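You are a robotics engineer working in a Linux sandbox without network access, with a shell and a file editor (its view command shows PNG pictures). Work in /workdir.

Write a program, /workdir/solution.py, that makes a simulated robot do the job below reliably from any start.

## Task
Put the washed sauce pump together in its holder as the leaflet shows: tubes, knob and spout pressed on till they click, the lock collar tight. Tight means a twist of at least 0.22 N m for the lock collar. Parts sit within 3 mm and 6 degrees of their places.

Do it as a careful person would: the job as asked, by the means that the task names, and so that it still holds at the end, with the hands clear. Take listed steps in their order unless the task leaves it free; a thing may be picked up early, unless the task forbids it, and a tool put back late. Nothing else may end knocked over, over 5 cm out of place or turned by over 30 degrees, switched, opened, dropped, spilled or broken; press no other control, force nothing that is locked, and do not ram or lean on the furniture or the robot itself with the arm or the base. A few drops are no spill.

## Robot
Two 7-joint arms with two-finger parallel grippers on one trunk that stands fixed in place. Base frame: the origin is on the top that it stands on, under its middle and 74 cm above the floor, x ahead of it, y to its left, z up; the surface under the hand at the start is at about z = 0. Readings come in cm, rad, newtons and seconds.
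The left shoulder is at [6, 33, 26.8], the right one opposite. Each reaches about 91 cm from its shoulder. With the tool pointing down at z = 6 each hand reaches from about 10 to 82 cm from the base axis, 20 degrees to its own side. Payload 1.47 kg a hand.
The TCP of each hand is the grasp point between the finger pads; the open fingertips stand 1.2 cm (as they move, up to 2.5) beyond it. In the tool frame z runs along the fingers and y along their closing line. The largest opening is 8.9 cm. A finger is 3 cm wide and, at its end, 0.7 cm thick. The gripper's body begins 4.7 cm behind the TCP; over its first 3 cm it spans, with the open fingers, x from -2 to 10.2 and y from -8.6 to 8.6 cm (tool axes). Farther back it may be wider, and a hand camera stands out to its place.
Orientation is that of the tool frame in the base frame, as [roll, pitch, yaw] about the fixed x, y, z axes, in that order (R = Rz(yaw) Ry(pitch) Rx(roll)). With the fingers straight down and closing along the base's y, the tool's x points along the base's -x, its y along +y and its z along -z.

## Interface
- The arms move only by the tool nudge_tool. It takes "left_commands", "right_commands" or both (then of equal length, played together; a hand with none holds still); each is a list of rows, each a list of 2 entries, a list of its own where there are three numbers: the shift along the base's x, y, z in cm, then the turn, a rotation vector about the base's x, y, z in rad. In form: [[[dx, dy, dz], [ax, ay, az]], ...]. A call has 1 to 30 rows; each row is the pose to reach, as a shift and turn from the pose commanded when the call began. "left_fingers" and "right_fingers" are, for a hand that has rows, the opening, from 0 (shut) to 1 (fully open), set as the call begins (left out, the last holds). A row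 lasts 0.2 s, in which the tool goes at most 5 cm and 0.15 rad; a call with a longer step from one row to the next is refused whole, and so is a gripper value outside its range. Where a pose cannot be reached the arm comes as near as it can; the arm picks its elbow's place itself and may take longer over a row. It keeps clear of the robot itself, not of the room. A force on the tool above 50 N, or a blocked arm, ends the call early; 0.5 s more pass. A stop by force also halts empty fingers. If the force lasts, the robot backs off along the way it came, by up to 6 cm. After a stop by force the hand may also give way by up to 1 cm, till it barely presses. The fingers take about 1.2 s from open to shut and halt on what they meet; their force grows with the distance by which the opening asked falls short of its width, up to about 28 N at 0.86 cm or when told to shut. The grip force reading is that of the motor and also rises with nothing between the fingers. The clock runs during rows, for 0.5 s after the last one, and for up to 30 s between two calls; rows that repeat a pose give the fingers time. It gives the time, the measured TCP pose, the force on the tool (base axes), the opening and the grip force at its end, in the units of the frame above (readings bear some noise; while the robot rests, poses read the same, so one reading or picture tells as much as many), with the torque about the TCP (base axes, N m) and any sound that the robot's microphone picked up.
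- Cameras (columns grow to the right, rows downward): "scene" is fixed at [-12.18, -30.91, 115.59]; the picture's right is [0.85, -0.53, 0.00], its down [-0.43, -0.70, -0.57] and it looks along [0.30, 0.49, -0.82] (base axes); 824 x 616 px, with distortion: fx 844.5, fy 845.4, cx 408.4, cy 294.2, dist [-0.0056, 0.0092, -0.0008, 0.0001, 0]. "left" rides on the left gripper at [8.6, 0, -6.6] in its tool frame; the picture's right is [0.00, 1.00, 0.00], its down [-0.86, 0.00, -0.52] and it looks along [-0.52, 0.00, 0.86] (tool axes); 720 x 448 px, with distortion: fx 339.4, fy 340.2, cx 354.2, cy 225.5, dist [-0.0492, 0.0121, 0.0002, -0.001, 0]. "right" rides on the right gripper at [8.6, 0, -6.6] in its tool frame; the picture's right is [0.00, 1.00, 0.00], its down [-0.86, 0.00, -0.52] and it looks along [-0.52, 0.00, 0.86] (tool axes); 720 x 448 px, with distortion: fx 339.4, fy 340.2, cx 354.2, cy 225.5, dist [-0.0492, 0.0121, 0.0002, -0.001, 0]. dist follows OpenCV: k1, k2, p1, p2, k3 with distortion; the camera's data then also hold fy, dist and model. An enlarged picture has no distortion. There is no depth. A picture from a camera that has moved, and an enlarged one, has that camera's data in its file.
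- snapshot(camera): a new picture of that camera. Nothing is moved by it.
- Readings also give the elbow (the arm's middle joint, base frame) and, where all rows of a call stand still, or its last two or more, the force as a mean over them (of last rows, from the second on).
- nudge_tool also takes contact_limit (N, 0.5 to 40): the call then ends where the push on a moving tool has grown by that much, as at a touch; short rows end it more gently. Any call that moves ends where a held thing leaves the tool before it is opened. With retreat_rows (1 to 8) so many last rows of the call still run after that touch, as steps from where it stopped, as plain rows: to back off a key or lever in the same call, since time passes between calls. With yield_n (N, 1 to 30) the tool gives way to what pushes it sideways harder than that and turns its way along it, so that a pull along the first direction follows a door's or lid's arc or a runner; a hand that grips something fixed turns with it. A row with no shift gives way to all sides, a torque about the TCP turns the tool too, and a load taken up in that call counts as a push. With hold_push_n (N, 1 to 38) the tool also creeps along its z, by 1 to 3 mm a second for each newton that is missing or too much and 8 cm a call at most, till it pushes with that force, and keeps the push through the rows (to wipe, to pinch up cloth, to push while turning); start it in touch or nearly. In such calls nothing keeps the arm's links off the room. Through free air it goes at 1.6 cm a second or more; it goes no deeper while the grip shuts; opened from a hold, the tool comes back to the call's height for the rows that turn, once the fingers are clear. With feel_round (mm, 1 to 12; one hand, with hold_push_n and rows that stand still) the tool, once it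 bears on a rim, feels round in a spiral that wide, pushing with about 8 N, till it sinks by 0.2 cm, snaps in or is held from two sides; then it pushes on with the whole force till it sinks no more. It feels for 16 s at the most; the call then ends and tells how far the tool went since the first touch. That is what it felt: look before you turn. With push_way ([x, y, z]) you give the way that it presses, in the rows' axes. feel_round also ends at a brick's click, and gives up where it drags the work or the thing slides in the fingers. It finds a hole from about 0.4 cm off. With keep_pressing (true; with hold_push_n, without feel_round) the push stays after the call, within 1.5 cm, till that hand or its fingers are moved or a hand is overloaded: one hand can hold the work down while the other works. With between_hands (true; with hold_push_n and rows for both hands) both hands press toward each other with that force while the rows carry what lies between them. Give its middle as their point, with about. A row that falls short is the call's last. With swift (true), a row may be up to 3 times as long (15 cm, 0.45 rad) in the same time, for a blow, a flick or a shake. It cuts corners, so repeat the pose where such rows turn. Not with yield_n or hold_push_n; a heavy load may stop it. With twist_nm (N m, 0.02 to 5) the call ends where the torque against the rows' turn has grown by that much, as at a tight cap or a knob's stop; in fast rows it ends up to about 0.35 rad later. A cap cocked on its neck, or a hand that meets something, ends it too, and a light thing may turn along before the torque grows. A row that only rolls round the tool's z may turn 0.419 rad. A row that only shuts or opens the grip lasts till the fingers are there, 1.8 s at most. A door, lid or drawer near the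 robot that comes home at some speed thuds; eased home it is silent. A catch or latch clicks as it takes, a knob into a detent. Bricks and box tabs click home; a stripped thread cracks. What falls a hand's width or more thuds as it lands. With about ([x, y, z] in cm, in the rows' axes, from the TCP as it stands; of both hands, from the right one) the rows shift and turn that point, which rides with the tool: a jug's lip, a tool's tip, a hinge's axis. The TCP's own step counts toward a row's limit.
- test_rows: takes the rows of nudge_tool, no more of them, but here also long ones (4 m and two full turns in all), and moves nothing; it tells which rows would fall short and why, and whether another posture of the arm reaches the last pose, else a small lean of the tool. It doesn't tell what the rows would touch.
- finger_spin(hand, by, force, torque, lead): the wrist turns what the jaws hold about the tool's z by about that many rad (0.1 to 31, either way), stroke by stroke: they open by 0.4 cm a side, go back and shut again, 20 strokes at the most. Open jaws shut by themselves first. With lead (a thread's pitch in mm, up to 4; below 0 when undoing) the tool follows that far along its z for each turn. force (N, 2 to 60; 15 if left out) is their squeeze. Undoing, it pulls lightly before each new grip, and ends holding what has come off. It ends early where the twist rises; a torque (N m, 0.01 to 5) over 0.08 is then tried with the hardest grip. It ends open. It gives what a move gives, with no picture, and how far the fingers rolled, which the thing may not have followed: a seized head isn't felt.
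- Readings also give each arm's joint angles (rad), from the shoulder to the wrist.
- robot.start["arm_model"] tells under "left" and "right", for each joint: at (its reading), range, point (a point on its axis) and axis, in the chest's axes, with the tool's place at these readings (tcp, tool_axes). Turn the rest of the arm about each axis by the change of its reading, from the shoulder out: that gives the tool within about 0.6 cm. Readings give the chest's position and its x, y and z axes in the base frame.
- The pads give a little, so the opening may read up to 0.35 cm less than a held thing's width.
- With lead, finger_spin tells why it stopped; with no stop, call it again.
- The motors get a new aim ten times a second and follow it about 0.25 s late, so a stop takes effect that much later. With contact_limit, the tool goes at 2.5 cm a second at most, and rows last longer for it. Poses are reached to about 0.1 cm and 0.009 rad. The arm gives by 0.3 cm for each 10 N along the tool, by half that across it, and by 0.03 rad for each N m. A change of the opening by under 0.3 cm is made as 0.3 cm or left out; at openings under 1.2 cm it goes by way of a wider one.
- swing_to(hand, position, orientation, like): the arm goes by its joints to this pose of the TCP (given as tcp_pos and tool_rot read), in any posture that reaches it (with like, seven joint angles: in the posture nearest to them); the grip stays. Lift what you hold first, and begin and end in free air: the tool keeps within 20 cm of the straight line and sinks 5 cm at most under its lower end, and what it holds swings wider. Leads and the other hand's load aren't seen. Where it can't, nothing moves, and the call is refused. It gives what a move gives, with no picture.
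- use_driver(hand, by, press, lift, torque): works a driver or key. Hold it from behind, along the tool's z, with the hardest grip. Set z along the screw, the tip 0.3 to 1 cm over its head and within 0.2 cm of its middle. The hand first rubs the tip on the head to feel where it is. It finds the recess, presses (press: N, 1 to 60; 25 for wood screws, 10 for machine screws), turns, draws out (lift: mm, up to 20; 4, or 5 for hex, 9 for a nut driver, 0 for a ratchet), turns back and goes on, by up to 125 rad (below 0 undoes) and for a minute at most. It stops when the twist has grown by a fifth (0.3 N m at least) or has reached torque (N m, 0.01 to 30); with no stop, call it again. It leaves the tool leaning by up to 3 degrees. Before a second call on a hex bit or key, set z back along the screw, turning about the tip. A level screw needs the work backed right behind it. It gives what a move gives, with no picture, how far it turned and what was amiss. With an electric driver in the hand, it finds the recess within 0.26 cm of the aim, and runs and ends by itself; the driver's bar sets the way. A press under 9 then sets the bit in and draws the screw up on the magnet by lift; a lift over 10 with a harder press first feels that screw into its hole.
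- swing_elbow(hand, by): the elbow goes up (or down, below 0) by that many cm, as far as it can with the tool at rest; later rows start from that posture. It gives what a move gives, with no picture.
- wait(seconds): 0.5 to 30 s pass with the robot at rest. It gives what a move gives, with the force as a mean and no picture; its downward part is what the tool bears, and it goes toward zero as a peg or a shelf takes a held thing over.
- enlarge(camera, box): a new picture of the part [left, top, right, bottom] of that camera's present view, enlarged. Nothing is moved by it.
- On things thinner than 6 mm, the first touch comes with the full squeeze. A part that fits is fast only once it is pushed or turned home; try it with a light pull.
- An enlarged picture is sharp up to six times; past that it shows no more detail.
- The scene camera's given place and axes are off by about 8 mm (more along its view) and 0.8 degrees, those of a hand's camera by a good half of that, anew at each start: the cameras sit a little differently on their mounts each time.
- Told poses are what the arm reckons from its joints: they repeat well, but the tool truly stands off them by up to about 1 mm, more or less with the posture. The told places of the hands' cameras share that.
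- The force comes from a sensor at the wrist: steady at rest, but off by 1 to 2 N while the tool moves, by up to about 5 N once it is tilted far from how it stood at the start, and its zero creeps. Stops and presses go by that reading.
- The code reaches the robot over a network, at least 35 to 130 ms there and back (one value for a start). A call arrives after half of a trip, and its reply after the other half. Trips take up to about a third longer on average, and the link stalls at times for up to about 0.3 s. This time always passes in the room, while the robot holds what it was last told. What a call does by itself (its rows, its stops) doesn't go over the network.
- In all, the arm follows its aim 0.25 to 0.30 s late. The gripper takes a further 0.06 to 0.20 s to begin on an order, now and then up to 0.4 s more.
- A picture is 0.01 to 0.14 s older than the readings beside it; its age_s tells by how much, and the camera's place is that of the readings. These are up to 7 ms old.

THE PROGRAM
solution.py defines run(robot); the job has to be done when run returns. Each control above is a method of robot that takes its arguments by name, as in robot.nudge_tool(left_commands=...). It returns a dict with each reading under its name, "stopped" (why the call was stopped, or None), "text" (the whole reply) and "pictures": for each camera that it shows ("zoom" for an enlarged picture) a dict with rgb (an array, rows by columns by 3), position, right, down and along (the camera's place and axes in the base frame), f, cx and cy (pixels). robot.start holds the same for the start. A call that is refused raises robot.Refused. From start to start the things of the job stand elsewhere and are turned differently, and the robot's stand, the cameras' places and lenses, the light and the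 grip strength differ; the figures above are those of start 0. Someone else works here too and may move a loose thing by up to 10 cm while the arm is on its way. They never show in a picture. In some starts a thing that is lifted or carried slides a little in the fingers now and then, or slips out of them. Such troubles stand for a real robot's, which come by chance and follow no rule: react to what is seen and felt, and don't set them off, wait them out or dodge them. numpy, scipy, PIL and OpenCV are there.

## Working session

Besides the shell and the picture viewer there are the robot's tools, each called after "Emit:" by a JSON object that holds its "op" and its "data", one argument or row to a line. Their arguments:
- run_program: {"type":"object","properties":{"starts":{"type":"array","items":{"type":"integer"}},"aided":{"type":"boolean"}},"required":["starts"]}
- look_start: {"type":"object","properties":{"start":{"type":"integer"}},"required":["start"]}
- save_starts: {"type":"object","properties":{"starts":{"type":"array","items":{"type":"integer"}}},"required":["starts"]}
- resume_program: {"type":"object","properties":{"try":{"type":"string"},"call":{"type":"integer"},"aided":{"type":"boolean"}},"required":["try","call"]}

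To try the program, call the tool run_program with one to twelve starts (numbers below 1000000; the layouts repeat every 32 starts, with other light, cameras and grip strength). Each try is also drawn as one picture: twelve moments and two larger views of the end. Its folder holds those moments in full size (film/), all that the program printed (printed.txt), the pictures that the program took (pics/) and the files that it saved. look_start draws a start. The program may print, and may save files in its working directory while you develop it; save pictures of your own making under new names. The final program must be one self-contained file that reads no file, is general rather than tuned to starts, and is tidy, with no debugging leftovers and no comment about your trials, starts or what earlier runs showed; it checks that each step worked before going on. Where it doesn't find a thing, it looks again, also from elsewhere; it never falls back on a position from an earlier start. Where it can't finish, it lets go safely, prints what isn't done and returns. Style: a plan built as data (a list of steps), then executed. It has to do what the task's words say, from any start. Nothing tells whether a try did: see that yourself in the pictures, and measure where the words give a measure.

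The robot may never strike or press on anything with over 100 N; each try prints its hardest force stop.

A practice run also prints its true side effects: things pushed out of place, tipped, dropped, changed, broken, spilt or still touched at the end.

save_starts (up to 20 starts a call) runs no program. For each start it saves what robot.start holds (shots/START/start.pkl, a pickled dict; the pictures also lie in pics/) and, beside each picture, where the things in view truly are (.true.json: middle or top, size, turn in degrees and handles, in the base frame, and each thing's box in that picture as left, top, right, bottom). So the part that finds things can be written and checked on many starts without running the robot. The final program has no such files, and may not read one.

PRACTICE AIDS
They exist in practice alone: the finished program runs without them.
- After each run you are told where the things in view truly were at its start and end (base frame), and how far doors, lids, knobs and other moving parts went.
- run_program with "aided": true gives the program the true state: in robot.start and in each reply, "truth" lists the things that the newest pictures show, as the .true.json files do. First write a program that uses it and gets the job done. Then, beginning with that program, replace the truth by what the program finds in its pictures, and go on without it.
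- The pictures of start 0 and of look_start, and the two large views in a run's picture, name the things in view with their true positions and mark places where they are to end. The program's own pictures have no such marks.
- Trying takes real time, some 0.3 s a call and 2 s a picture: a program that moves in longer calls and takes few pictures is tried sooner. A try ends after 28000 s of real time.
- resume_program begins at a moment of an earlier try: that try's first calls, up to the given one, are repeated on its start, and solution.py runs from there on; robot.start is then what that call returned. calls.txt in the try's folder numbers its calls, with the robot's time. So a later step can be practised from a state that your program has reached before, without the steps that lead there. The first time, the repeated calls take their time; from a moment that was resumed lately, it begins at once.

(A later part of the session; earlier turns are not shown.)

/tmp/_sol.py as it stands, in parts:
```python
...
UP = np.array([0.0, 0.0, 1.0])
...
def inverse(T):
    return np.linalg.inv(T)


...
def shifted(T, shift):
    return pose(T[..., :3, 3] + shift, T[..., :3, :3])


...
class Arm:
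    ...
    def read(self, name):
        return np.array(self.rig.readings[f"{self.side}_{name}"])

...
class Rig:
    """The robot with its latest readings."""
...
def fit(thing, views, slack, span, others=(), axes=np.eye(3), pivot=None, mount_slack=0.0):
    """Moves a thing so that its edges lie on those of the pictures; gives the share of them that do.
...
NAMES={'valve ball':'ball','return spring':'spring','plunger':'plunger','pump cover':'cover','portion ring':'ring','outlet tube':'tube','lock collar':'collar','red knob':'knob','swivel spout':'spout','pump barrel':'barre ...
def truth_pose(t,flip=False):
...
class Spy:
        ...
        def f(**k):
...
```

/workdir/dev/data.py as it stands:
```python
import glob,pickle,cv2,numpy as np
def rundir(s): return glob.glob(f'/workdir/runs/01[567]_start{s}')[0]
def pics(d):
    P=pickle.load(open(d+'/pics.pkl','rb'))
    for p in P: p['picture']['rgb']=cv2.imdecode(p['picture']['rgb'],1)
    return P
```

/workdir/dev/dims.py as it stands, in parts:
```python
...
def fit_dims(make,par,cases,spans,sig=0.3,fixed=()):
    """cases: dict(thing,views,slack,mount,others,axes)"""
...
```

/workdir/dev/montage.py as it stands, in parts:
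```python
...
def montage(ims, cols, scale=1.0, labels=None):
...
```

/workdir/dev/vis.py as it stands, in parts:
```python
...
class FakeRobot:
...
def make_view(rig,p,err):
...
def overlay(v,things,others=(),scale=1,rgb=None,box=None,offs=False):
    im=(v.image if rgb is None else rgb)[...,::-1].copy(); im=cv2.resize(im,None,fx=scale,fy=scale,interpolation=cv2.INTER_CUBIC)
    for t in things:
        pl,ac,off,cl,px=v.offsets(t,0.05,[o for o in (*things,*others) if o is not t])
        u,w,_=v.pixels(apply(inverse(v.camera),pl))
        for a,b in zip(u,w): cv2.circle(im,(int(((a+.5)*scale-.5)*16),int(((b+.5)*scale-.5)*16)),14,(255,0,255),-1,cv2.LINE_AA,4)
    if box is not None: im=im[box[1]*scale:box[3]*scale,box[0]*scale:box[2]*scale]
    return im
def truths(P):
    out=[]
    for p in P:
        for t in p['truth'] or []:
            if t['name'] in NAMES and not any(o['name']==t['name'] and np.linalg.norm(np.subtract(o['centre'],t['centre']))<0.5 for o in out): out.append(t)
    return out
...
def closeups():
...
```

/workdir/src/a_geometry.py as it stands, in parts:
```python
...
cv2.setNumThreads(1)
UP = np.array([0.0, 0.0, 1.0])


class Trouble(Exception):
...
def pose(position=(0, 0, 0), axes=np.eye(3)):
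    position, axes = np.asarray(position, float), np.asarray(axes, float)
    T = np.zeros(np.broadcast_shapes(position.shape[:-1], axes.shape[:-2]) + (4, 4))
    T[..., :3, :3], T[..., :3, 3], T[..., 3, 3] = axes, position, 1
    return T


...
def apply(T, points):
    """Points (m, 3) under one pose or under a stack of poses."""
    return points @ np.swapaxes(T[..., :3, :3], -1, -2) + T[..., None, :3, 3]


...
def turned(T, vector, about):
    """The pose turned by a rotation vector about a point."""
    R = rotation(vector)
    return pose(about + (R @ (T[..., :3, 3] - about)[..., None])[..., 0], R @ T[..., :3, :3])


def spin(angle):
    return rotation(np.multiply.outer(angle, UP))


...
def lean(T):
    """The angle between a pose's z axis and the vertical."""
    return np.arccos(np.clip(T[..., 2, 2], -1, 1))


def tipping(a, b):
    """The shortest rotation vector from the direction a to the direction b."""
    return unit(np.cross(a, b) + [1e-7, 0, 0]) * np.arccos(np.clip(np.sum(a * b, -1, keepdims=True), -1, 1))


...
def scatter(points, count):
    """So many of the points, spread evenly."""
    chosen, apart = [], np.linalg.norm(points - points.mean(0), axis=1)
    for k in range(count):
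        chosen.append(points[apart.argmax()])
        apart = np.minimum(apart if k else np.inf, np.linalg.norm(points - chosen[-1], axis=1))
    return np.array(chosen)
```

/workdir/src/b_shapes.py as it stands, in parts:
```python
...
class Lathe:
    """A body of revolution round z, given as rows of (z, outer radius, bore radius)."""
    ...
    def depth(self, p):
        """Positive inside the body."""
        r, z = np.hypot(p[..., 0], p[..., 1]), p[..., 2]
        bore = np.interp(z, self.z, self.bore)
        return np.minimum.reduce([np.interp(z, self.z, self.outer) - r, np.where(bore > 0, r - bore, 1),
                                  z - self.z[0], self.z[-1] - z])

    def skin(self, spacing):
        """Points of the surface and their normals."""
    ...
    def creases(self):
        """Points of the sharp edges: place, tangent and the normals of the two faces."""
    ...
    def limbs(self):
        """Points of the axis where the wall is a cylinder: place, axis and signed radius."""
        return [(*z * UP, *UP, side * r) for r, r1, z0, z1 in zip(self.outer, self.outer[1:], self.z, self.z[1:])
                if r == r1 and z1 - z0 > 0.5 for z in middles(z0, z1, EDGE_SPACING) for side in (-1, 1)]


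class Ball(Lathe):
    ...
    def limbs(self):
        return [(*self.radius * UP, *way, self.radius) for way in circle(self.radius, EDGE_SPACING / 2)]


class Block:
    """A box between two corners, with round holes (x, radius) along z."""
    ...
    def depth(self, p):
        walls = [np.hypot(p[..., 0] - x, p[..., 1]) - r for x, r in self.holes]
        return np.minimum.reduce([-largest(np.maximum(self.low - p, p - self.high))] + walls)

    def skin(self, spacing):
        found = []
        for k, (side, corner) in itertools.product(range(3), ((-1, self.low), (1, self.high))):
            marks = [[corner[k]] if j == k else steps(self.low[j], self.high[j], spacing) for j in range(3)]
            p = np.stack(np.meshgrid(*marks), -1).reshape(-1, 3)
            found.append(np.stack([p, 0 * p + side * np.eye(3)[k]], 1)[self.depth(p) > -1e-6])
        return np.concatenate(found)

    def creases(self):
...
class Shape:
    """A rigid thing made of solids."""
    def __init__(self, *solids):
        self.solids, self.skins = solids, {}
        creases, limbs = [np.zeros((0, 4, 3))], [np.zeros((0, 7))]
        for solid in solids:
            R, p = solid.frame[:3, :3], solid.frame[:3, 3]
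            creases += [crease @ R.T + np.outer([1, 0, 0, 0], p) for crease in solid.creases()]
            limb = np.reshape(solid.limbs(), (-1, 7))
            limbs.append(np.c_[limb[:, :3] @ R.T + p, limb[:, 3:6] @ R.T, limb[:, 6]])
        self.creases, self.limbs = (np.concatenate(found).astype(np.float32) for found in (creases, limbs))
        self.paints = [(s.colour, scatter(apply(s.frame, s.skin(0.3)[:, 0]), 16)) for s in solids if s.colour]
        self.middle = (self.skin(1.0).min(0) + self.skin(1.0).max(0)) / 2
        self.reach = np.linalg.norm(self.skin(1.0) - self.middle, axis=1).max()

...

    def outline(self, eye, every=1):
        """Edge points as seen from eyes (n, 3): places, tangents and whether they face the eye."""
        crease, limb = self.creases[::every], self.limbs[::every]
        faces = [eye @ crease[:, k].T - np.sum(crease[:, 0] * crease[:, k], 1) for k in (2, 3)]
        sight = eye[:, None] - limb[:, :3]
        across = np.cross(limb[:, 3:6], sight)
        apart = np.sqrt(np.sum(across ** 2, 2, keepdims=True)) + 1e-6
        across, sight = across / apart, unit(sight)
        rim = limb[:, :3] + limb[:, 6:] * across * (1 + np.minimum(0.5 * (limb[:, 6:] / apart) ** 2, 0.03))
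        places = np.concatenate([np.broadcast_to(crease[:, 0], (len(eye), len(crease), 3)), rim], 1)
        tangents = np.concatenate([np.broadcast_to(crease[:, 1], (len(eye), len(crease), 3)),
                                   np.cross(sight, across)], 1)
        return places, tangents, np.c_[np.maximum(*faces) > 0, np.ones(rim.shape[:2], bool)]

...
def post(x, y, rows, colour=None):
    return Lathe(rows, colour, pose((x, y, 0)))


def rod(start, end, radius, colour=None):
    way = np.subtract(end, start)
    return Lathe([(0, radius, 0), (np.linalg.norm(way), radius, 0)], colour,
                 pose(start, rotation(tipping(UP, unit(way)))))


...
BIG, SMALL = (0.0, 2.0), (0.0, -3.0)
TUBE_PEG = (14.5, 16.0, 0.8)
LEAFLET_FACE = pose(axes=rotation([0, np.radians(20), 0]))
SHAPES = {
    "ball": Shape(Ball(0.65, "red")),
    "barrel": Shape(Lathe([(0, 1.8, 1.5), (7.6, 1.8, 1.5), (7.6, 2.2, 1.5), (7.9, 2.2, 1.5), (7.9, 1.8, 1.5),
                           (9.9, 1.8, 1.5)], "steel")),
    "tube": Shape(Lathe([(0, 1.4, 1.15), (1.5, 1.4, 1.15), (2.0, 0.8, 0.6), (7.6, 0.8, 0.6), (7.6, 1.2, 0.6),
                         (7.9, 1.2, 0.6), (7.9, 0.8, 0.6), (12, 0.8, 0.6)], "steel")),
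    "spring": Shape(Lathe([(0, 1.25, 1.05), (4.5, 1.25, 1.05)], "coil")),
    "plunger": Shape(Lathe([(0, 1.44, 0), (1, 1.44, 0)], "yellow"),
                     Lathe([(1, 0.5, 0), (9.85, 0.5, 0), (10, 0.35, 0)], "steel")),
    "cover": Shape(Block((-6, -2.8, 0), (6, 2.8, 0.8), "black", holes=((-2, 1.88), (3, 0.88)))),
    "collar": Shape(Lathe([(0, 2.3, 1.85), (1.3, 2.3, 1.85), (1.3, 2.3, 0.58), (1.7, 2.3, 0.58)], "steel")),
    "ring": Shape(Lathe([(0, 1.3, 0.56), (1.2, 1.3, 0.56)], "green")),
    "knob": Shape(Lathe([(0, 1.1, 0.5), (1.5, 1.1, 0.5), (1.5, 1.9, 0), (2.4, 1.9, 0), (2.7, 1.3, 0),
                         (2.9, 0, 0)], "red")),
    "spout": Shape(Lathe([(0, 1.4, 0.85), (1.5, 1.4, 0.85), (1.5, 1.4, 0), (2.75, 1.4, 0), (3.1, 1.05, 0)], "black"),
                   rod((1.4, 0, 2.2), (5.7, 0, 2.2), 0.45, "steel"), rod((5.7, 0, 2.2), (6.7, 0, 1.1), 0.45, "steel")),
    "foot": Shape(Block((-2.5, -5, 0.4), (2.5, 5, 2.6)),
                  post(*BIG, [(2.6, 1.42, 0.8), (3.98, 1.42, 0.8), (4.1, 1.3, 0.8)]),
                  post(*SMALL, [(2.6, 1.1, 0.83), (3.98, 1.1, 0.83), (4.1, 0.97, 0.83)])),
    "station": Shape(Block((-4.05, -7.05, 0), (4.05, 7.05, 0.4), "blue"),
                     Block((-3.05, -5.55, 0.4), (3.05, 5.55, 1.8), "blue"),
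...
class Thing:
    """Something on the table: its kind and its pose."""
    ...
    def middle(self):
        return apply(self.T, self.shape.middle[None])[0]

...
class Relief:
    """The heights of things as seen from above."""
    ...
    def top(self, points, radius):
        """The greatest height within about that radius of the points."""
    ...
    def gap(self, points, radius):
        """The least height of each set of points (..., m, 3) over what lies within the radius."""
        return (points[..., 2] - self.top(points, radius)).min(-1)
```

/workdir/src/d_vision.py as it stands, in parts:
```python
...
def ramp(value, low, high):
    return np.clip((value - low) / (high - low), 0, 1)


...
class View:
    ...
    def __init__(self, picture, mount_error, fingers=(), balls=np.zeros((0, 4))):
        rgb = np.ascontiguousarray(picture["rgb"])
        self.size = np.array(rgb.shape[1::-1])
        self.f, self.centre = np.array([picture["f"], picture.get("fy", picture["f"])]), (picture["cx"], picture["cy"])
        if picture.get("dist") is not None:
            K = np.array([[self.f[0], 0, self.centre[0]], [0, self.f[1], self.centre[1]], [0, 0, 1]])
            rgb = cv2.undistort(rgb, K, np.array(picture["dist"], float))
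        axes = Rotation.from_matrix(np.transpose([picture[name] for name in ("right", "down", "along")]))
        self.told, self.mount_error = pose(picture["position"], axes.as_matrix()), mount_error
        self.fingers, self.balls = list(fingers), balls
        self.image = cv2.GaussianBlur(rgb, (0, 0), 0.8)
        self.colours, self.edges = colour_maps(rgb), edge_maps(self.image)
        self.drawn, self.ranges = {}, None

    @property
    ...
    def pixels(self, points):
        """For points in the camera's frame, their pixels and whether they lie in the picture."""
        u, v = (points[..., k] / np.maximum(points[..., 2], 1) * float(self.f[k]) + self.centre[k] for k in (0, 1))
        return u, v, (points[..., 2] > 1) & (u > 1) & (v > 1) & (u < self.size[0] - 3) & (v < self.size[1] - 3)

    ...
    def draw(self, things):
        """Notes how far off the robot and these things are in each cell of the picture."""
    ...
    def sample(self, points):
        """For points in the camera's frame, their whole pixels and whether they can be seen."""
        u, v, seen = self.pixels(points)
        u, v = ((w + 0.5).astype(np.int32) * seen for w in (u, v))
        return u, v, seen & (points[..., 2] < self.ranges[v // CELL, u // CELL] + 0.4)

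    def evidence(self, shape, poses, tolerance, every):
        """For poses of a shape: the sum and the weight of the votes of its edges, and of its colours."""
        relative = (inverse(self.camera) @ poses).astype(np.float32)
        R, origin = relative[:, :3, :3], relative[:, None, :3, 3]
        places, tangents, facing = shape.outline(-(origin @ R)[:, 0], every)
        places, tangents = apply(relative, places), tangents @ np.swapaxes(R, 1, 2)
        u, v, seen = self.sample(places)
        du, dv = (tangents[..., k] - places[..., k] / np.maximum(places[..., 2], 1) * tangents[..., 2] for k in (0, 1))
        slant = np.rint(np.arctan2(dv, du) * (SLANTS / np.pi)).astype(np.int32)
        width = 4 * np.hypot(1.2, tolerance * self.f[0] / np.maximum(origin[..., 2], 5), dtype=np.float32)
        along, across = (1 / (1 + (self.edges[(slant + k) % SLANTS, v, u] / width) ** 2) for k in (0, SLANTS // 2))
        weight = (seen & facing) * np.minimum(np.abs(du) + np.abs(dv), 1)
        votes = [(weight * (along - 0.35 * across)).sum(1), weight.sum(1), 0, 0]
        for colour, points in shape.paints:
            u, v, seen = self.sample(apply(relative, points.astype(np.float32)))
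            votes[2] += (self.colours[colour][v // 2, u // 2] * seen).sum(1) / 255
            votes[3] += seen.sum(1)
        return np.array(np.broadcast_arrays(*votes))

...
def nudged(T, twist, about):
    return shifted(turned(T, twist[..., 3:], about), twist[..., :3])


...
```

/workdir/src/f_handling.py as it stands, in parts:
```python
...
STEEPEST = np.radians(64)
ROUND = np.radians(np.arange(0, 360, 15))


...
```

View /tmp/m.png

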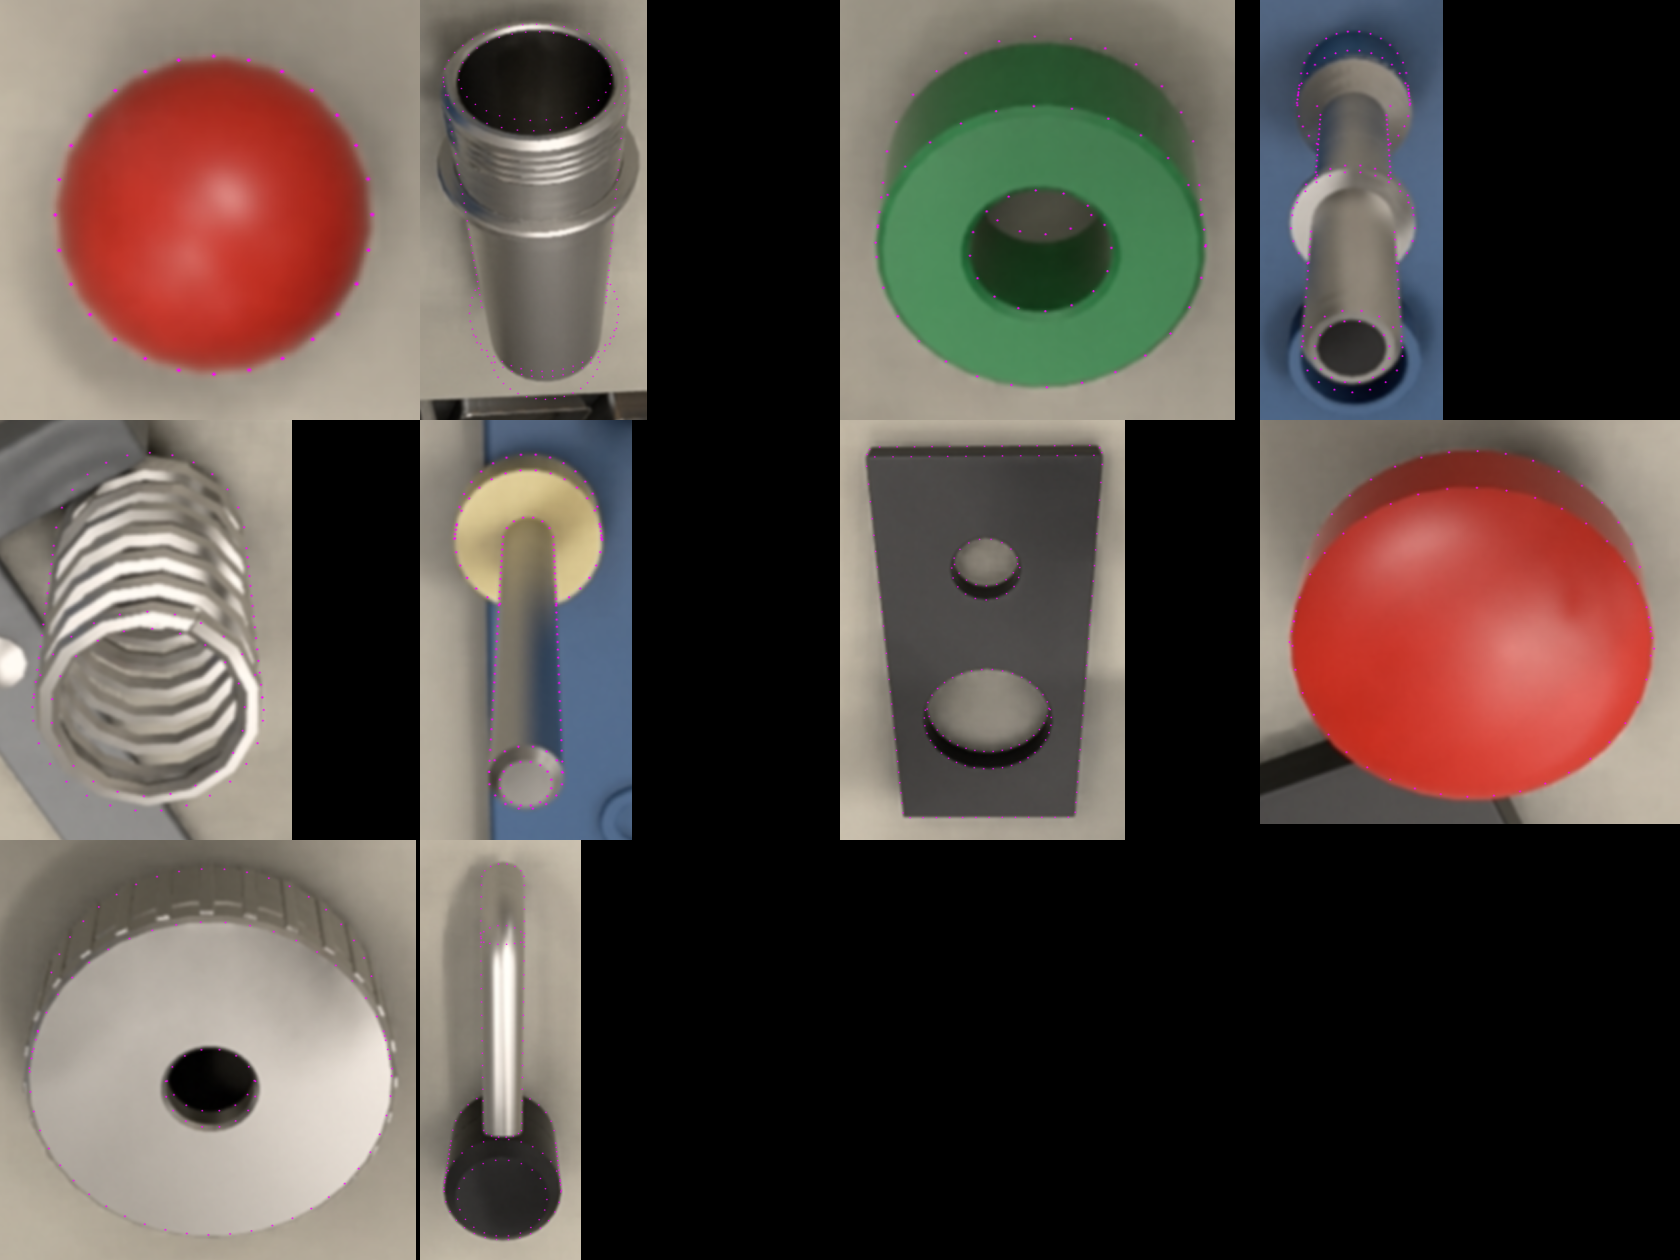

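```bash
cd /workdir; cat > /tmp/t1.py <<'E'
exec(open('/workdir/dev/dims.py').read())
C=closeups()
def cases(k):
    out=[]
    for c in C:
        w=c['tag'].split()
        if len(w)<2 or w[1]!=k: continue
        v=c['view']
        if w[0] in('look','done'):
            ts=[t for t in c['truth'] if NAMES.get(t['name'])==k]
            if not ts or (w[0]=='done' and k in('ball','spring','plunger')): continue
            t=min(ts,key=lambda t:np.linalg.norm((t['centre']-c['tool'][:3,3])[:2])); best=None
            for fl in (False,True):
                x=Thing(k,truth_pose(t,fl)); sl=[.3,.3,.03,.01,.01,.05]; q=fit(x,[v],sl,0.3)
                if best is None or q>best[0]: best=(q,x)
            x=best[1]; x.T=shifted(x.T,(truth_pose(t)[2,3]-x.T[2,3])*UP*(t['tilt']<3)); sl[2]=0.002; out.append(dict(thing=x,views=[v],slack=sl))
        elif c['load']:
            x=Thing(k,c['tool']@c['load'][1]); z=x.T[2,3]; q=fit(x,[v],[.3,.1,.05,.005,.005,.01],0.3,axes=c['tool'][:3,:3]); d=inverse(c['tool'])@x.T
            print('   ',c['tag'],round(q,2),d[:3,3]-c['load'][1][:3,3]); x.T[2,3]=z
            out.append(dict(thing=x,views=[v],slack=[.3,.1,.01,.002,.002,.01],axes=c['tool'][:3,:3]))
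    return out
SP=[.15,.1,.07,.05,.05]
M={'ball':(lambda r:Shape(Ball(r,'red')),dict(r=.65)),
'barrel':(lambda r,b,f,z0,z1,rt:Shape(Lathe([(0,r,b),(z0,r,b),(z0,f,b),(z1,f,b),(z1,rt,b),(9.9,rt,b)])),dict(r=1.8,b=1.5,f=2.2,z0=7.6,z1=7.9,rt=1.79)),
'tube':(lambda r0,h0,h1,r,b,f,z0,z1:Shape(Lathe([(0,r0,1.15),(h0,r0,1.15),(h1,r,b),(z0,r,b),(z0,f,b),(z1,f,b),(z1,r,b),(12,r,b)])),dict(r0=1.4,h0=1.5,h1=2,r=.8,b=.6,f=1.2,z0=7.6,z1=7.9)),
'spring':(lambda r,b,z0,z1:Shape(Lathe([(z0,r,b),(z1,r,b)])),dict(r=1.2,b=1.0,z0=0,z1=4.5)),
'plunger':(lambda r,h,rr,c,rt:Shape(Lathe([(0,r,0),(h,r,0)]),Lathe([(h,rr,0),(c,rr,0),(10,rt,0)])),dict(r=1.44,h=1,rr=.5,c=9.85,rt=.35)),
'cover':(lambda a,b,h,x1,r1,x2,r2:Shape(Block((-a,-b,0),(a,b,h),holes=((x1,r1),(x2,r2)))),dict(a=6,b=2.8,h=.8,x1=-2,r1=1.88,x2=3,r2=.88)),
'collar':(lambda r,b,z0,z1,rt:Shape(Lathe([(0,r,1.85),(1.3,r,1.85),(1.3,r,b),(z0,r,b),(z1,rt,b)])),dict(r=2.3,b=.58,z0=1.55,z1=1.7,rt=2.2)),
'ring':(lambda r,b,z0,z1:Shape(Lathe([(z0,r,b),(z1,r,b)])),dict(r=1.3,b=.56,z0=0,z1=1.2)),
'knob':(lambda s,z0,r,z1:Shape(Lathe([(0,s,.5),(z0,s,.5),(z0,r,0),(z1,r,0),(2.7,1.3,0),(2.9,0,0)])),dict(s=1.1,z0=1.5,r=1.9,z1=2.4)),
'spout':(lambda r,z0,z1,rt,h,n,x1,x2,h2:Shape(Lathe([(0,r,.85),(1.5,r,.85),(1.5,r,0),(z0,r,0),(z1,rt,0)]),rod((r,0,h),(x1,0,h),n),rod((x1,0,h),(x2,0,h2),n)),dict(r=1.4,z0=2.75,z1=3.1,rt=1.05,h=2.2,n=.45,x1=5.7,x2=6.7,h2=1.1))}
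for k,(make,par) in M.items():
    print('==',k); fit_dims(make,par,cases(k),SP,sig=0.15)
print('== foot')
cs=[dict(thing=Thing('foot',c['bench'].T.copy()),views=[c['view']],slack=[.2,.2,.002,0,0,.01],others=[Thing(c['load'][0],c['tool']@c['load'][1])] if c['load'] else []) for c in C if c['tag'].split()[0] in('over','done') and c['tag'].split()[1]=='ball']
fit_dims(lambda fx,fy,fz,r1,t1,b1,r2,t2,b2,c,z:Shape(Block((-fx,-fy,0.4),(fx,fy,fz)),post(*BIG,[(2.6,r1,b1),(c,r1,b1),(z,t1,b1)]),post(*SMALL,[(2.6,r2,b2),(c,r2,b2),(z,t2,b2)])),dict(fx=2.4,fy=4.9,fz=2.6,r1=1.42,t1=1.3,b1=.8,r2=1.1,t2=.97,b2=.83,c=3.98,z=4.1),cs,SP,sig=.15)
print([c['thing'].T[:2,3] for c in cs])
E
python /tmp/t1.py
```

```text
['012_start0'] 0.7 [29.8  31.52  0.  ] [-0.62 -0.18  0.13] [0.8  0.02 0.04]
['013_start32'] 0.71 [29.89 31.41  0.  ] [-0.17 -0.1   0.11] [-0.64 -0.11 -0.14]
['013_start96'] 0.72 [29.98 31.43  0.  ] [ 0.07  0.07 -0.55] [0.08 0.1  0.36]
['013_start64', '014_start64'] 0.71 [29.93 31.47  0.  ] [ 0.18  0.34 -1.15] [-0.04 -0.41  0.18]
== ball
    held ball 1 0.71 [ 0.05 -0.02  0.  ]
    over ball 1 0.67 [-0.14  0.18 -0.01]
    held ball 2 0.64 [-0.23  0.15 -0.01]
    over ball 2 0.62 [-0.2   0.15 -0.  ]
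    held ball 1 0.75 [ 0.04 -0.04  0.01]
    over ball 1 0.77 [-0.08  0.05  0.01]
    held ball 2 0.69 [-0.18  0.01 -0.  ]
    over ball 2 0.64 [-0.26  0.06 -0.01]
q [0.78 0.78 0.76 0.7  0.67 0.77 0.62 0.68 0.8  0.8  0.8  0.8  0.81 0.8  0.79 0.76 0.79 0.8  0.69 0.63]
r=0.638
== barrel
    held barrel 0.7 [-0.18  0.18  0.01]
    over barrel 0.66 [-0.14  0.2  -0.05]
    held barrel 0.67 [0.05 0.15 0.02]
    over barrel 0.75 [0.06 0.08 0.03]
q [0.71 0.55 0.67 0.72 0.77 0.77 0.74 0.73 0.69 0.75 0.71 0.59 0.7  0.68 0.81]
r=1.801, b=1.499, f=2.198, z0=7.779(±0.02), z1=7.924, rt=1.793
== tube
    held tube 0.53 [-0.29 -0.   -0.02]
    held tube 0.53 [-0.01 -0.05 -0.03]
    over tube 0.49 [-0.09  0.09 -0.01]
q [0.6  0.56 0.61 0.58 0.55 0.62]
r0=1.406, h0=1.843(±0.05), h1=2.011(±0.14), r=0.802, b=0.612, f=1.202, z0=7.622(±0.05), z1=7.921(±0.03)
== spring
    held spring 0.62 [-0.01 -0.03  0.03]
    over spring 0.53 [-0.02  0.07  0.02]
q [0.76 0.74 0.73]
r=1.197, b=1.061, z0=0.043(±0.11), z1=4.484(±0.07)
== plunger
    held plunger 0.75 [-0.11 -0.07  0.01]
    over plunger 0.8 [-0.24  0.08 -0.02]
q [0.84 0.77 0.8 ]
r=1.448, h=1.038(±0.04), rr=0.504, c=9.829(±0.04), rt=0.364
== cover
    held cover 0.82 [-0.09  0.05 -0.04]
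    over cover 0.85 [-0.11  0.05 -0.05]
q [0.92 0.91 0.84 0.87 0.61]
a=6.033(±0.02), b=2.815, h=0.765, x1=-2.022, r1=1.884, x2=3.021(±0.02), r2=0.884
== collar
    held collar 0.69 [ 0.06 -0.06 -0.03]
    over collar 0.55 [0.16 0.05 0.04]
q [0.76 0.7  0.58 0.69]
r=2.298, b=0.606, z0=1.550(±0.15), z1=1.741(±0.02), rt=2.284
== ring
    held ring 1 0.48 [-0.03 -0.06  0.01]
    over ring 1 0.54 [-0.14  0.08 -0.  ]
    held ring 2 0.49 [ 0.02 -0.09  0.01]
    over ring 2 0.57 [-0.12  0.05  0.  ]
q [0.78 0.8  0.83 0.82 0.83 0.77 0.54 0.69 0.63 0.78 0.58 0.71 0.39]
r=1.299, b=0.572, z0=0.089(±0.07), z1=1.178(±0.06)
== knob
    held knob 0.6 [ 0.03 -0.07 -0.03]
    over knob 0.64 [-0.09  0.05 -0.03]
q [0.84 0.84 0.84 0.69 0.7  0.86]
s=1.088(±0.05), z0=1.562(±0.06), r=1.903, z1=2.481(±0.05)
== spout
    held spout 0.56 [ 0.1  -0.07 -0.03]
    over spout 0.58 [ 0.02  0.03 -0.04]
q [0.67 0.59 0.62 0.72]
r=1.398, z0=2.772(±0.04), z1=3.106(±0.04), rt=1.109, h=2.184(±0.05), n=0.456, x1=5.692(±0.03), x2=6.706(±0.05), h2=1.044(±0.13)
== foot
q [0.77 0.81 0.68 0.76 0.83 0.82 0.74 0.8 ]
fx=2.495, fy=4.904, fz=2.443(±0.02), r1=1.440, t1=1.331, b1=0.826, r2=1.081, t2=0.961, b2=0.832, c=3.980(±0.02), z=4.121(±0.02)
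[array([29.8 , 31.57]), array([29.8 , 31.54]), array([29.8 , 31.58]), array([29.82, 31.61]), array([29.95, 31.51]), array([29.91, 31.48]), array([29.92, 31.53]), array([29.92, 31.53])]
```

```bash
cd /workdir; python - <<'E'
s=open('src/b_shapes.py').read()
old=s[s.index('    "ball": Shape('):s.index('    "station": Shape(')]
new='''    "ball": Shape(Ball(0.65, "red")),
    "barrel": Shape(Lathe([(0, 1.8, 1.5), (7.7, 1.8, 1.5), (7.7, 2.2, 1.5), (7.9, 2.2, 1.5), (7.9, 1.8, 1.5),
                           (9.9, 1.8, 1.5)], "steel")),
    "tube": Shape(Lathe([(0, 1.4, 1.15), (1.8, 1.4, 1.15), (2.3, 0.8, 0.6), (7.6, 0.8, 0.6), (7.6, 1.2, 0.6),
                         (7.9, 1.2, 0.6), (7.9, 0.8, 0.6), (12, 0.8, 0.6)], "steel")),
    "spring": Shape(Lathe([(0, 1.2, 1.03), (4.5, 1.2, 1.03)], "coil")),
    "plunger": Shape(Lathe([(0, 1.45, 0), (1, 1.45, 0)], "yellow"),
                     Lathe([(1, 0.5, 0), (9.85, 0.5, 0), (10, 0.36, 0)], "steel")),
    "cover": Shape(Block((-6, -2.8, 0), (6, 2.8, 0.8), "black", holes=((-2, 1.88), (3, 0.88)))),
    "collar": Shape(Lathe([(0, 2.3, 1.85), (1.3, 2.3, 1.85), (1.3, 2.3, 0.6), (1.7, 2.3, 0.6)], "steel")),
    "ring": Shape(Lathe([(0, 1.3, 0.57), (1.2, 1.3, 0.57)], "green")),
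    "knob": Shape(Lathe([(0, 1.1, 0.5), (1.55, 1.1, 0.5), (1.55, 1.9, 0), (2.45, 1.9, 0), (2.72, 1.3, 0),
                         (2.9, 0, 0)], "red")),
    "spout": Shape(Lathe([(0, 1.4, 0.85), (1.5, 1.4, 0.85), (1.5, 1.4, 0), (2.78, 1.4, 0), (3.1, 1.1, 0)], "black"),
                   rod((1.4, 0, 2.2), (5.7, 0, 2.2), 0.45, "steel"), rod((5.7, 0, 2.2), (6.7, 0, 1.05), 0.45, "steel")),
    "foot": Shape(Block((-2.47, -4.93, 0.4), (2.47, 4.93, 2.5)),
                  post(*BIG, [(2.6, 1.44, 0.83), (3.98, 1.44, 0.83), (4.1, 1.33, 0.83)]),
                  post(*SMALL, [(2.6, 1.09, 0.83), (3.98, 1.09, 0.83), (4.1, 0.97, 0.83)])),
'''
s=s.replace(old,new)
s=s.replace("self.creases, self.limbs = (np.concatenate(found).astype(np.float32) for found in (creases, limbs))",
"self.creases, self.limbs = (np.random.default_rng(0).permutation(np.concatenate(found)).astype(np.float32)\n                                    for found in (creases, limbs))")
s=s.replace('''    def outline(self, eye, every=1):
        """Edge points as seen from eyes (n, 3): places, tangents and whether they face the eye."""
        crease, limb = self.creases[::every], self.limbs[::every]
''','''    def outline(self, eye, count=np.inf):
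        """So many edge points as seen from eyes (n, 3): places, tangents and whether they face the eye."""
        share = min(1, count / (len(self.creases) + len(self.limbs)))
        crease, limb = (points[:round(share * len(points))] for points in (self.creases, self.limbs))
''')
open('src/b_shapes.py','w').write(s)
s=open('src/d_vision.py').read()
s=s.replace("tolerance, every):","tolerance, count):").replace("[:, 0], every)","[:, 0], count)")
s=s.replace('''        self.drawn, self.ranges = {}, None
''','''        busy = cv2.blur((self.edges.min(0) < 4).astype(np.float32), (2 * round(self.f[0] / 90) + 1,) * 2)[::2, ::2]
        self.colours["coil"] = (self.colours["steel"] * ramp(busy, 0.1, 0.3)).astype(np.uint8)
        self.drawn, self.ranges = {}, None
''')
s+='''

# ---------------------------------------------------------------- finding things

# The ways in which a part can lie on the table, as turns about its x and then about y (degrees).
RESTS = {
    "ball": ((0, 0),), "barrel": ((0, 0), (0, 87), (0, 180)), "tube": ((0, 0), (0, 93), (0, 180)),
    "spring": ((0, 0), (0, 90)), "plunger": ((0, 0), (0, 96)), "cover": ((0, 0),),
    "collar": ((0, 0), (0, 90), (0, 180)), "ring": ((0, 0), (0, 90)), "knob": ((0, 0), (0, 63), (0, 180)),
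    "spout": ((0, 0), (90, 9), (-90, 9), (180, 4)),
}
RANDOM = np.random.default_rng(0)


def rests(kind):
    """The poses in which a part lies on the table, with the middle of its main solid over the origin."""
    shape = SHAPES[kind]
    axes = Rotation.from_euler("xy", RESTS[kind], degrees=True).as_matrix()
    core = (shape.solids[0].low + shape.solids[0].high) / 2
    return pose(-(axes @ core) * [1, 1, 0] - apply(pose(axes=axes), shape.skin(0.3))[..., 2].min(1)[:, None] * UP, axes)


def match(shape, poses, views, tolerance, count):
    """How well the pictures show a shape at each of these poses (0 to 1)."""
    votes, middles = np.zeros((4, len(poses))), apply(poses, shape.middle[None])[:, 0]
    for view in views:
        u, v, _ = view.pixels(local := apply(inverse(view.camera), middles))
        margin = 0.5 * shape.reach * view.f[0] / local[:, 2].clip(3)
        within = np.flatnonzero((local[:, 2] > 3) & (np.abs(np.c_[u, v] - view.size / 2)
                                                     < view.size / 2 + margin[:, None]).all(1))
        for chunk in np.array_split(within, 1 + len(within) * count // 60000):
            votes[:, chunk] += view.evidence(shape, poses[chunk], tolerance, count)
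    doubt = 0.04 * np.sqrt(len(views))
    colour = votes[2] / (votes[3] + doubt * 16)
    return votes[0] / (votes[1] + doubt * count) * (0.15 + 0.85 * colour ** 2)


def hints(colour, points, views):
    """For points, the share of the views that show that colour and an edge close by."""
    votes, seeing = np.zeros(len(points)), np.zeros(len(points))
    for view in views:
        local = apply(inverse(view.camera), points)
        u, v, seen = view.sample(local)
        width = view.f[0] / np.median(local[seen, 2]) if seen.any() else 1
        near = cv2.dilate(view.colours[colour], np.ones((int(0.5 * width) + 1,) * 2))[v // 2, u // 2] / 255
        votes += seen * near * (view.edges[:, v, u].min(0) < min(250, 4 * 1.7 * width))
        seeing += seen
    return votes / (seeing + 0.2)


def distinct(kind, poses, scores, count, apart):
    """The indices of the best poses that differ from each other."""
    shape = SHAPES[kind]
    marks = apply(poses, np.array([shape.middle, np.zeros(3) if kind not in ("cover", "spout") else (4, 0, 0)]))
    marks = marks[:, :1 if kind in ("ball", "ring", "spring") else 2].reshape(len(poses), -1)
    chosen, left = [], np.argsort(-scores)[:100 * count]
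    while len(left) and len(chosen) < count:
        chosen.append(left[0])
        left = left[np.linalg.norm(marks[left] - marks[left[0]], axis=1) > apart]
    return np.array(chosen, int)


def search(kind, views, spots, fixed, others):
    """The likeliest places of a part over these spots, the best first, as (score, thing).

    fixed are the things that it may lie on but not under, others the rest of the known things."""
    shape, ground, everything = SHAPES[kind], Relief(fixed), Relief(fixed + others)
    hull = scatter(shape.skin(0.3), 40)
    inner = shape.middle + 0.8 * (hull - shape.middle)
    for view in views:
        view.draw(fixed + others)

    def rate(poses, tolerance, count):
        points = apply(poses, hull)
        sunk, afloat = (-ground.gap(points, 0.1) - 0.3).clip(0), (everything.gap(points, 0.4) - 0.2).clip(0)
        scores = match(shape, poses, views, tolerance, count) - 0.06 * sunk.clip(None, 5) - 0.04 * afloat
        for other in others:
            apart = np.linalg.norm(apply(poses, shape.middle[None])[:, 0] - other.middle, axis=1)
            near = np.flatnonzero(apart < shape.reach + other.shape.reach)
            inside = other.shape.depth(apply(inverse(other.T) @ poses[near], inner)) > -0.1
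            scores[near] -= 0.5 * inside.mean(1) + (apart[near] < 0.9) * (other.kind == kind)
        return scores

    starts = []
    for rest in rests(kind):
        core = apply(rest, (shape.solids[0].low + shape.solids[0].high)[None] / 2)
        places = np.concatenate([spots + (ground.top(spots, 0.3).clip(None, 3)[:, None] + up) * UP for up in (0, 1.1)])
        votes = hints(shape.solids[0].colour, places + core, views) - 0.05 * (np.arange(len(places)) >= len(spots))
        turns = spin(ROUND if kind in ("cover", "spout") or 0.1 < lean(rest) < 3 else ROUND[:1])
        best = np.argsort(-votes)[:min(np.sum(votes > 0.55), 40000 // len(turns))]
        starts.append((pose(places[best, None], turns) @ rest).reshape(-1, 4, 4))
    poses = np.concatenate(starts)
    if not len(poses):
        return []
    poses = poses[distinct(kind, poses, rate(poses, 0.45, 36), 70, 1.0)]
    for spread, keep in ((0.55, 50), (0.45, 36), (0.35, 24), (0.27, 16), (0.2, 10), (0.14, 6), (0.1, 4)):
        twists = RANDOM.normal(size=(len(poses), 36, 6)) * RANDOM.uniform(0.2, 1.2, (len(poses), 36, 1)) * spread
        twists[:, 0], twists[..., 3:] = 0, twists[..., 3:] / max(shape.reach, 3)
        tries = nudged(poses[:, None], twists, apply(poses, shape.middle[None]))
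        scores = rate(tries.reshape(-1, 4, 4), 0.7 * spread, 110).reshape(len(poses), -1)
        poses = tries[np.arange(len(poses)), scores.argmax(1)]
        poses = poses[distinct(kind, poses, scores.max(1), keep, 0.8)]
    things = [Thing(kind, T) for T in poses]
    for thing in things:
        refine(thing, views, everything, fixed + others)
    scores = rate(np.array([thing.T for thing in things]), 0.06, 400)
    return [(scores[k], things[k]) for k in np.argsort(-scores)]


def refine(thing, views, relief, others, span=0.2):
    """Fits a lying part to the pictures: flat on the table or the rack if it fits so as well as in any other way."""
    free, turn = Thing(thing.kind, thing.T), 0.25 / max(thing.shape.reach, 2.5)
    best = fit(free, views, [span, span, 0.2, turn, turn, turn], span, others)
    thing.T, ways = free.T, rests(thing.kind)
    rest = ways[np.argmax(ways[:, 2, :3] @ free.T[2, :3])]
    level = turned(free.T, tipping(free.T[:3, :3] @ rest[2, :3], UP), free.middle)
    lowest = apply(level, thing.shape.skin(0.3))[:, 2].min()
    floor = min((0, RACK), key=lambda z: abs(z - lowest))
    if abs(lowest - floor) < 0.45 and (thing.kind == "ball" or rest[2, :3] @ free.T[2, :3] > 0.98):
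        flat = Thing(thing.kind, shifted(level, (floor - lowest) * UP))
        quality = fit(flat, views, [span, span, 0, 0, 0, turn], span, others)
        if quality > best - 0.05 and abs(relief.gap(flat.points(0.3), 0.1)) < 0.9:
            thing.T, best = flat.T, quality
    return best
'''
open('src/d_vision.py','w').write(s)
s=open('src/b_shapes.py').read()
s=s.replace("TUBE_PEG = (14.5, 16.0, 0.8)","RACK = 0.8         # the height of the rack's top")
open('src/b_shapes.py','w').write(s)
s=open('src/f_handling.py').read()
s=s.replace("ROUND = np.radians(np.arange(0, 360, 15))\n","")
open('src/f_handling.py','w').write(s)
s=open('src/a_geometry.py').read()
s=s.replace("UP = np.array([0.0, 0.0, 1.0])\n","UP = np.array([0.0, 0.0, 1.0])\nROUND = np.radians(np.arange(0, 360, 15))\n")
open('src/a_geometry.py','w').write(s)
E
cat > dev/findtest.py <<'E'
exec(open('/workdir/dev/vis.py').read())
SHAPES['base']=Shape(Lathe([(0,6.3,0),(1.2,6.3,0),(1.2,4.7,0),(14,4.7,0)]))
def test(s,show=False):
    d=rundir(s); P=pics(d); rig=Rig(FakeRobot(d)); err=np.eye(4); t0=time.time()
    V=[make_view(rig,p,err) for p in P[1:]]; T=truths(P+[dict(truth=FakeRobot(d).start['truth'])])
    F=np.array([*[t for t in T if t['name']=='valve foot'][0]['centre'][:2],0])
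    b=Thing('bench',pose(F)); q=fit(b,V,[1,1,0,0,0,.05],1.2,mount_slack=[.4,.4,.8]+[.01]*3)
    L=[t for t in T if 'leaflet' in t['name']]; L=L[0] if L else dict(centre=F+[31,0,0],yaw=-90)
    yaw=np.radians(L['yaw']+90); leaf=Thing('leaflet',pose((*L['centre'][:2],0),spin(yaw))@pose((-9.65,0,0)))
    fixed=[Thing('station',b.T),Thing('foot',b.T),Thing('mast',pose()),leaf]+[Thing('base',pose(a.shoulder*[1,1,0])) for a in(rig.left,rig.right)]
    g=np.stack(np.meshgrid(np.arange(-36,32,.6),np.arange(-39,38,.6),0.),-1).reshape(-1,3)+F; g=g[g[:,0]>-7]; g=g[Relief(fixed).top(g,0.1)<4.5]
    found=[]; out=[]; TT=[t for t in T if NAMES[t['name']] not in('foot','leaflet')]
    for k in ('cover','knob','spout','plunger','tube','barrel','ring','ring','ball','ball','collar','spring'):
        t1=time.time(); R=search(k,V,g,fixed,found)
        c=[t for t in TT if NAMES[t['name']]==k]
        if not R: out.append(f'{k} NONE'); continue
        sc,th=R[0]; sec=[x for x,o in R[1:] if np.linalg.norm(o.middle-th.middle)>2]
        t=min(c,key=lambda t:np.linalg.norm(t['centre']-th.middle)) if c else dict(centre=np.zeros(3),tilt=0); e=th.middle-t['centre']-(b.T[:3,3]-F); tl=np.degrees(lean(th.T))
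        dt=0 if k=='ball' else min(abs(tl-t['tilt']),abs(180-tl-t['tilt']) if k in('spring','ring','cover') else 999)
        bad=np.linalg.norm(e)>0.25 or dt>4
        out.append(f"{k[:4]} {sc:.2f}/{(sec+[0])[0]:.2f}"+(f" **{e} tilt {tl:.0f}/{t['tilt']}**" if bad else '')+(f' {time.time()-t1:.1f}s' if show else ''))
        if sc>0.15: found.append(th)
    print(s,f'{time.time()-t0:.0f}s',' | '.join(out),flush=True)
    return V,fixed,found
if __name__=='__main__':
    for s in sys.argv[1:]: V,fixed,found=test(int(s),len(sys.argv)==2)
    if len(sys.argv)==2: cv2.imwrite('/tmp/m.png',montage([overlay(V[i],found,fixed,2,box=(0,0,720,330)) for i in(4,6,7)],1))
E
python dev/findtest.py 131
```

```text
Traceback (most recent call last):
  File "/workdir/dev/findtest.py", line 26, in <module>
    for s in sys.argv[1:]: V,fixed,found=test(int(s),len(sys.argv)==2)
                                         ~~~~^^^^^^^^^^^^^^^^^^^^^^^^^
  File "/workdir/dev/findtest.py", line 14, in test
    t1=time.time(); R=search(k,V,g,fixed,found)
                      ~~~~~~^^^^^^^^^^^^^^^^^^^
  File "/tmp/_sol.py", line 964, in search
    tries = nudged(poses[:, None], twists, apply(poses, shape.middle[None]))
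  File "/tmp/_sol.py", line 837, in nudged
    return shifted(turned(T, twist[..., 3:], about), twist[..., :3])
                   ~~~~~~^^^^^^^^^^^^^^^^^^^^^^^^^^
  File "/tmp/_sol.py", line 63, in turned
    R = rotation(vector)
  File "/tmp/_sol.py", line 33, in rotation
    return Rotation.from_rotvec(vector).as_matrix()
           ~~~~~~~~~~~~~~~~~~~~^^^^^^^^
  File "scipy/spatial/transform/_rotation.pyx", line 1280, in scipy.spatial.transform._rotation.Rotation.from_rotvec
ValueError: Expected `rot_vec` to have shape (3,) or (N, 3), got (70, 36, 3)
```

```bash
cd /workdir; python - <<'E'
s=open('src/a_geometry.py').read()
s=s.replace("    return Rotation.from_rotvec(vector).as_matrix()\n","    return Rotation.from_rotvec(np.reshape(vector, (-1, 3))).as_matrix().reshape(np.shape(vector) + (3,))\n")
open('src/a_geometry.py','w').write(s)
E
python dev/findtest.py 131
```

```text
131 64s cove 0.62/0.28 4.7s | knob 0.49/0.00 2.6s | spou 0.52/0.36 14.4s | plun 0.45/0.17 **[-0.    0.07  0.26] tilt 1/0** 3.4s | tube 0.28/0.27 **[-1.05 12.34 -4.68] tilt 103/0** 7.2s | barr 0.40/0.25 6.8s | ring 0.41/0.38 2.2s | ring 0.37/0.15 2.2s | ball 0.40/0.35 2.5s | ball 0.36/0.24 2.2s | coll 0.64/0.31 6.5s | spri 0.59/0.28 6.7s
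```

```bash
cd /workdir; python -m cProfile -o /tmp/prof dev/findtest.py 131 >/dev/null; python -c "
import pstats; pstats.Stats('/tmp/prof').sort_stats('cumtime').print_stats(32)" | tail -36 | cut -c1-130
```

```text
   ncalls  tottime  percall  cumtime  percall filename:lineno(function)
    384/1    0.012    0.000   75.546   75.546 {built-in method builtins.exec}
        1    0.000    0.000   75.546   75.546 dev/findtest.py:1(<module>)
        1    0.008    0.008   74.417   74.417 dev/findtest.py:3(test)
       12    0.088    0.007   72.054    6.004 /tmp/_sol.py:928(search)
       71    0.288    0.004   36.004    0.507 /tmp/_sol.py:840(fit)
     4677    1.453    0.000   35.170    0.008 /tmp/_sol.py:802(offsets)
       47    0.003    0.000   35.118    0.747 /tmp/_sol.py:975(refine)
      108    0.059    0.001   33.852    0.313 /tmp/_sol.py:938(rate)
      108    0.565    0.005   30.442    0.282 /tmp/_sol.py:888(match)
     4512    3.372    0.001   29.086    0.006 /tmp/_sol.py:783(evidence)
    62655    0.865    0.000   24.047    0.000 /tmp/_sol.py:337(trace)
    62655    4.654    0.000   16.526    0.000 /tmp/_sol.py:259(trace)
     4690    4.137    0.001    9.599    0.002 /tmp/_sol.py:755(robot_ranges)
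     9189    4.648    0.001    9.520    0.001 /tmp/_sol.py:244(outline)
   336498    7.513    0.000    8.125    0.000 /tmp/_sol.py:52(apply)
    13536    6.762    0.000    6.762    0.000 /tmp/_sol.py:793(<genexpr>)
  1059123    5.448    0.000    5.448    0.000 {method 'reduce' of 'numpy.ufunc' objects}
    11599    2.392    0.000    4.995    0.000 /tmp/_sol.py:777(sample)
   260147    0.243    0.000    3.890    0.000 /tmp/_sol.py:48(inverse)
    27256    1.006    0.000    2.759    0.000 /tmp/_sol.py:750(pixels)
    82093    0.542    0.000    2.169    0.000 /tmp/_sol.py:27(unit)
    79674    1.060    0.000    2.059    0.000 /tmp/_sol.py:139(depth)
    81768    1.753    0.000    1.753    0.000 /tmp/_sol.py:752(<genexpr>)
    89115    0.950    0.000    1.380    0.000 /tmp/_sol.py:190(depth)
```

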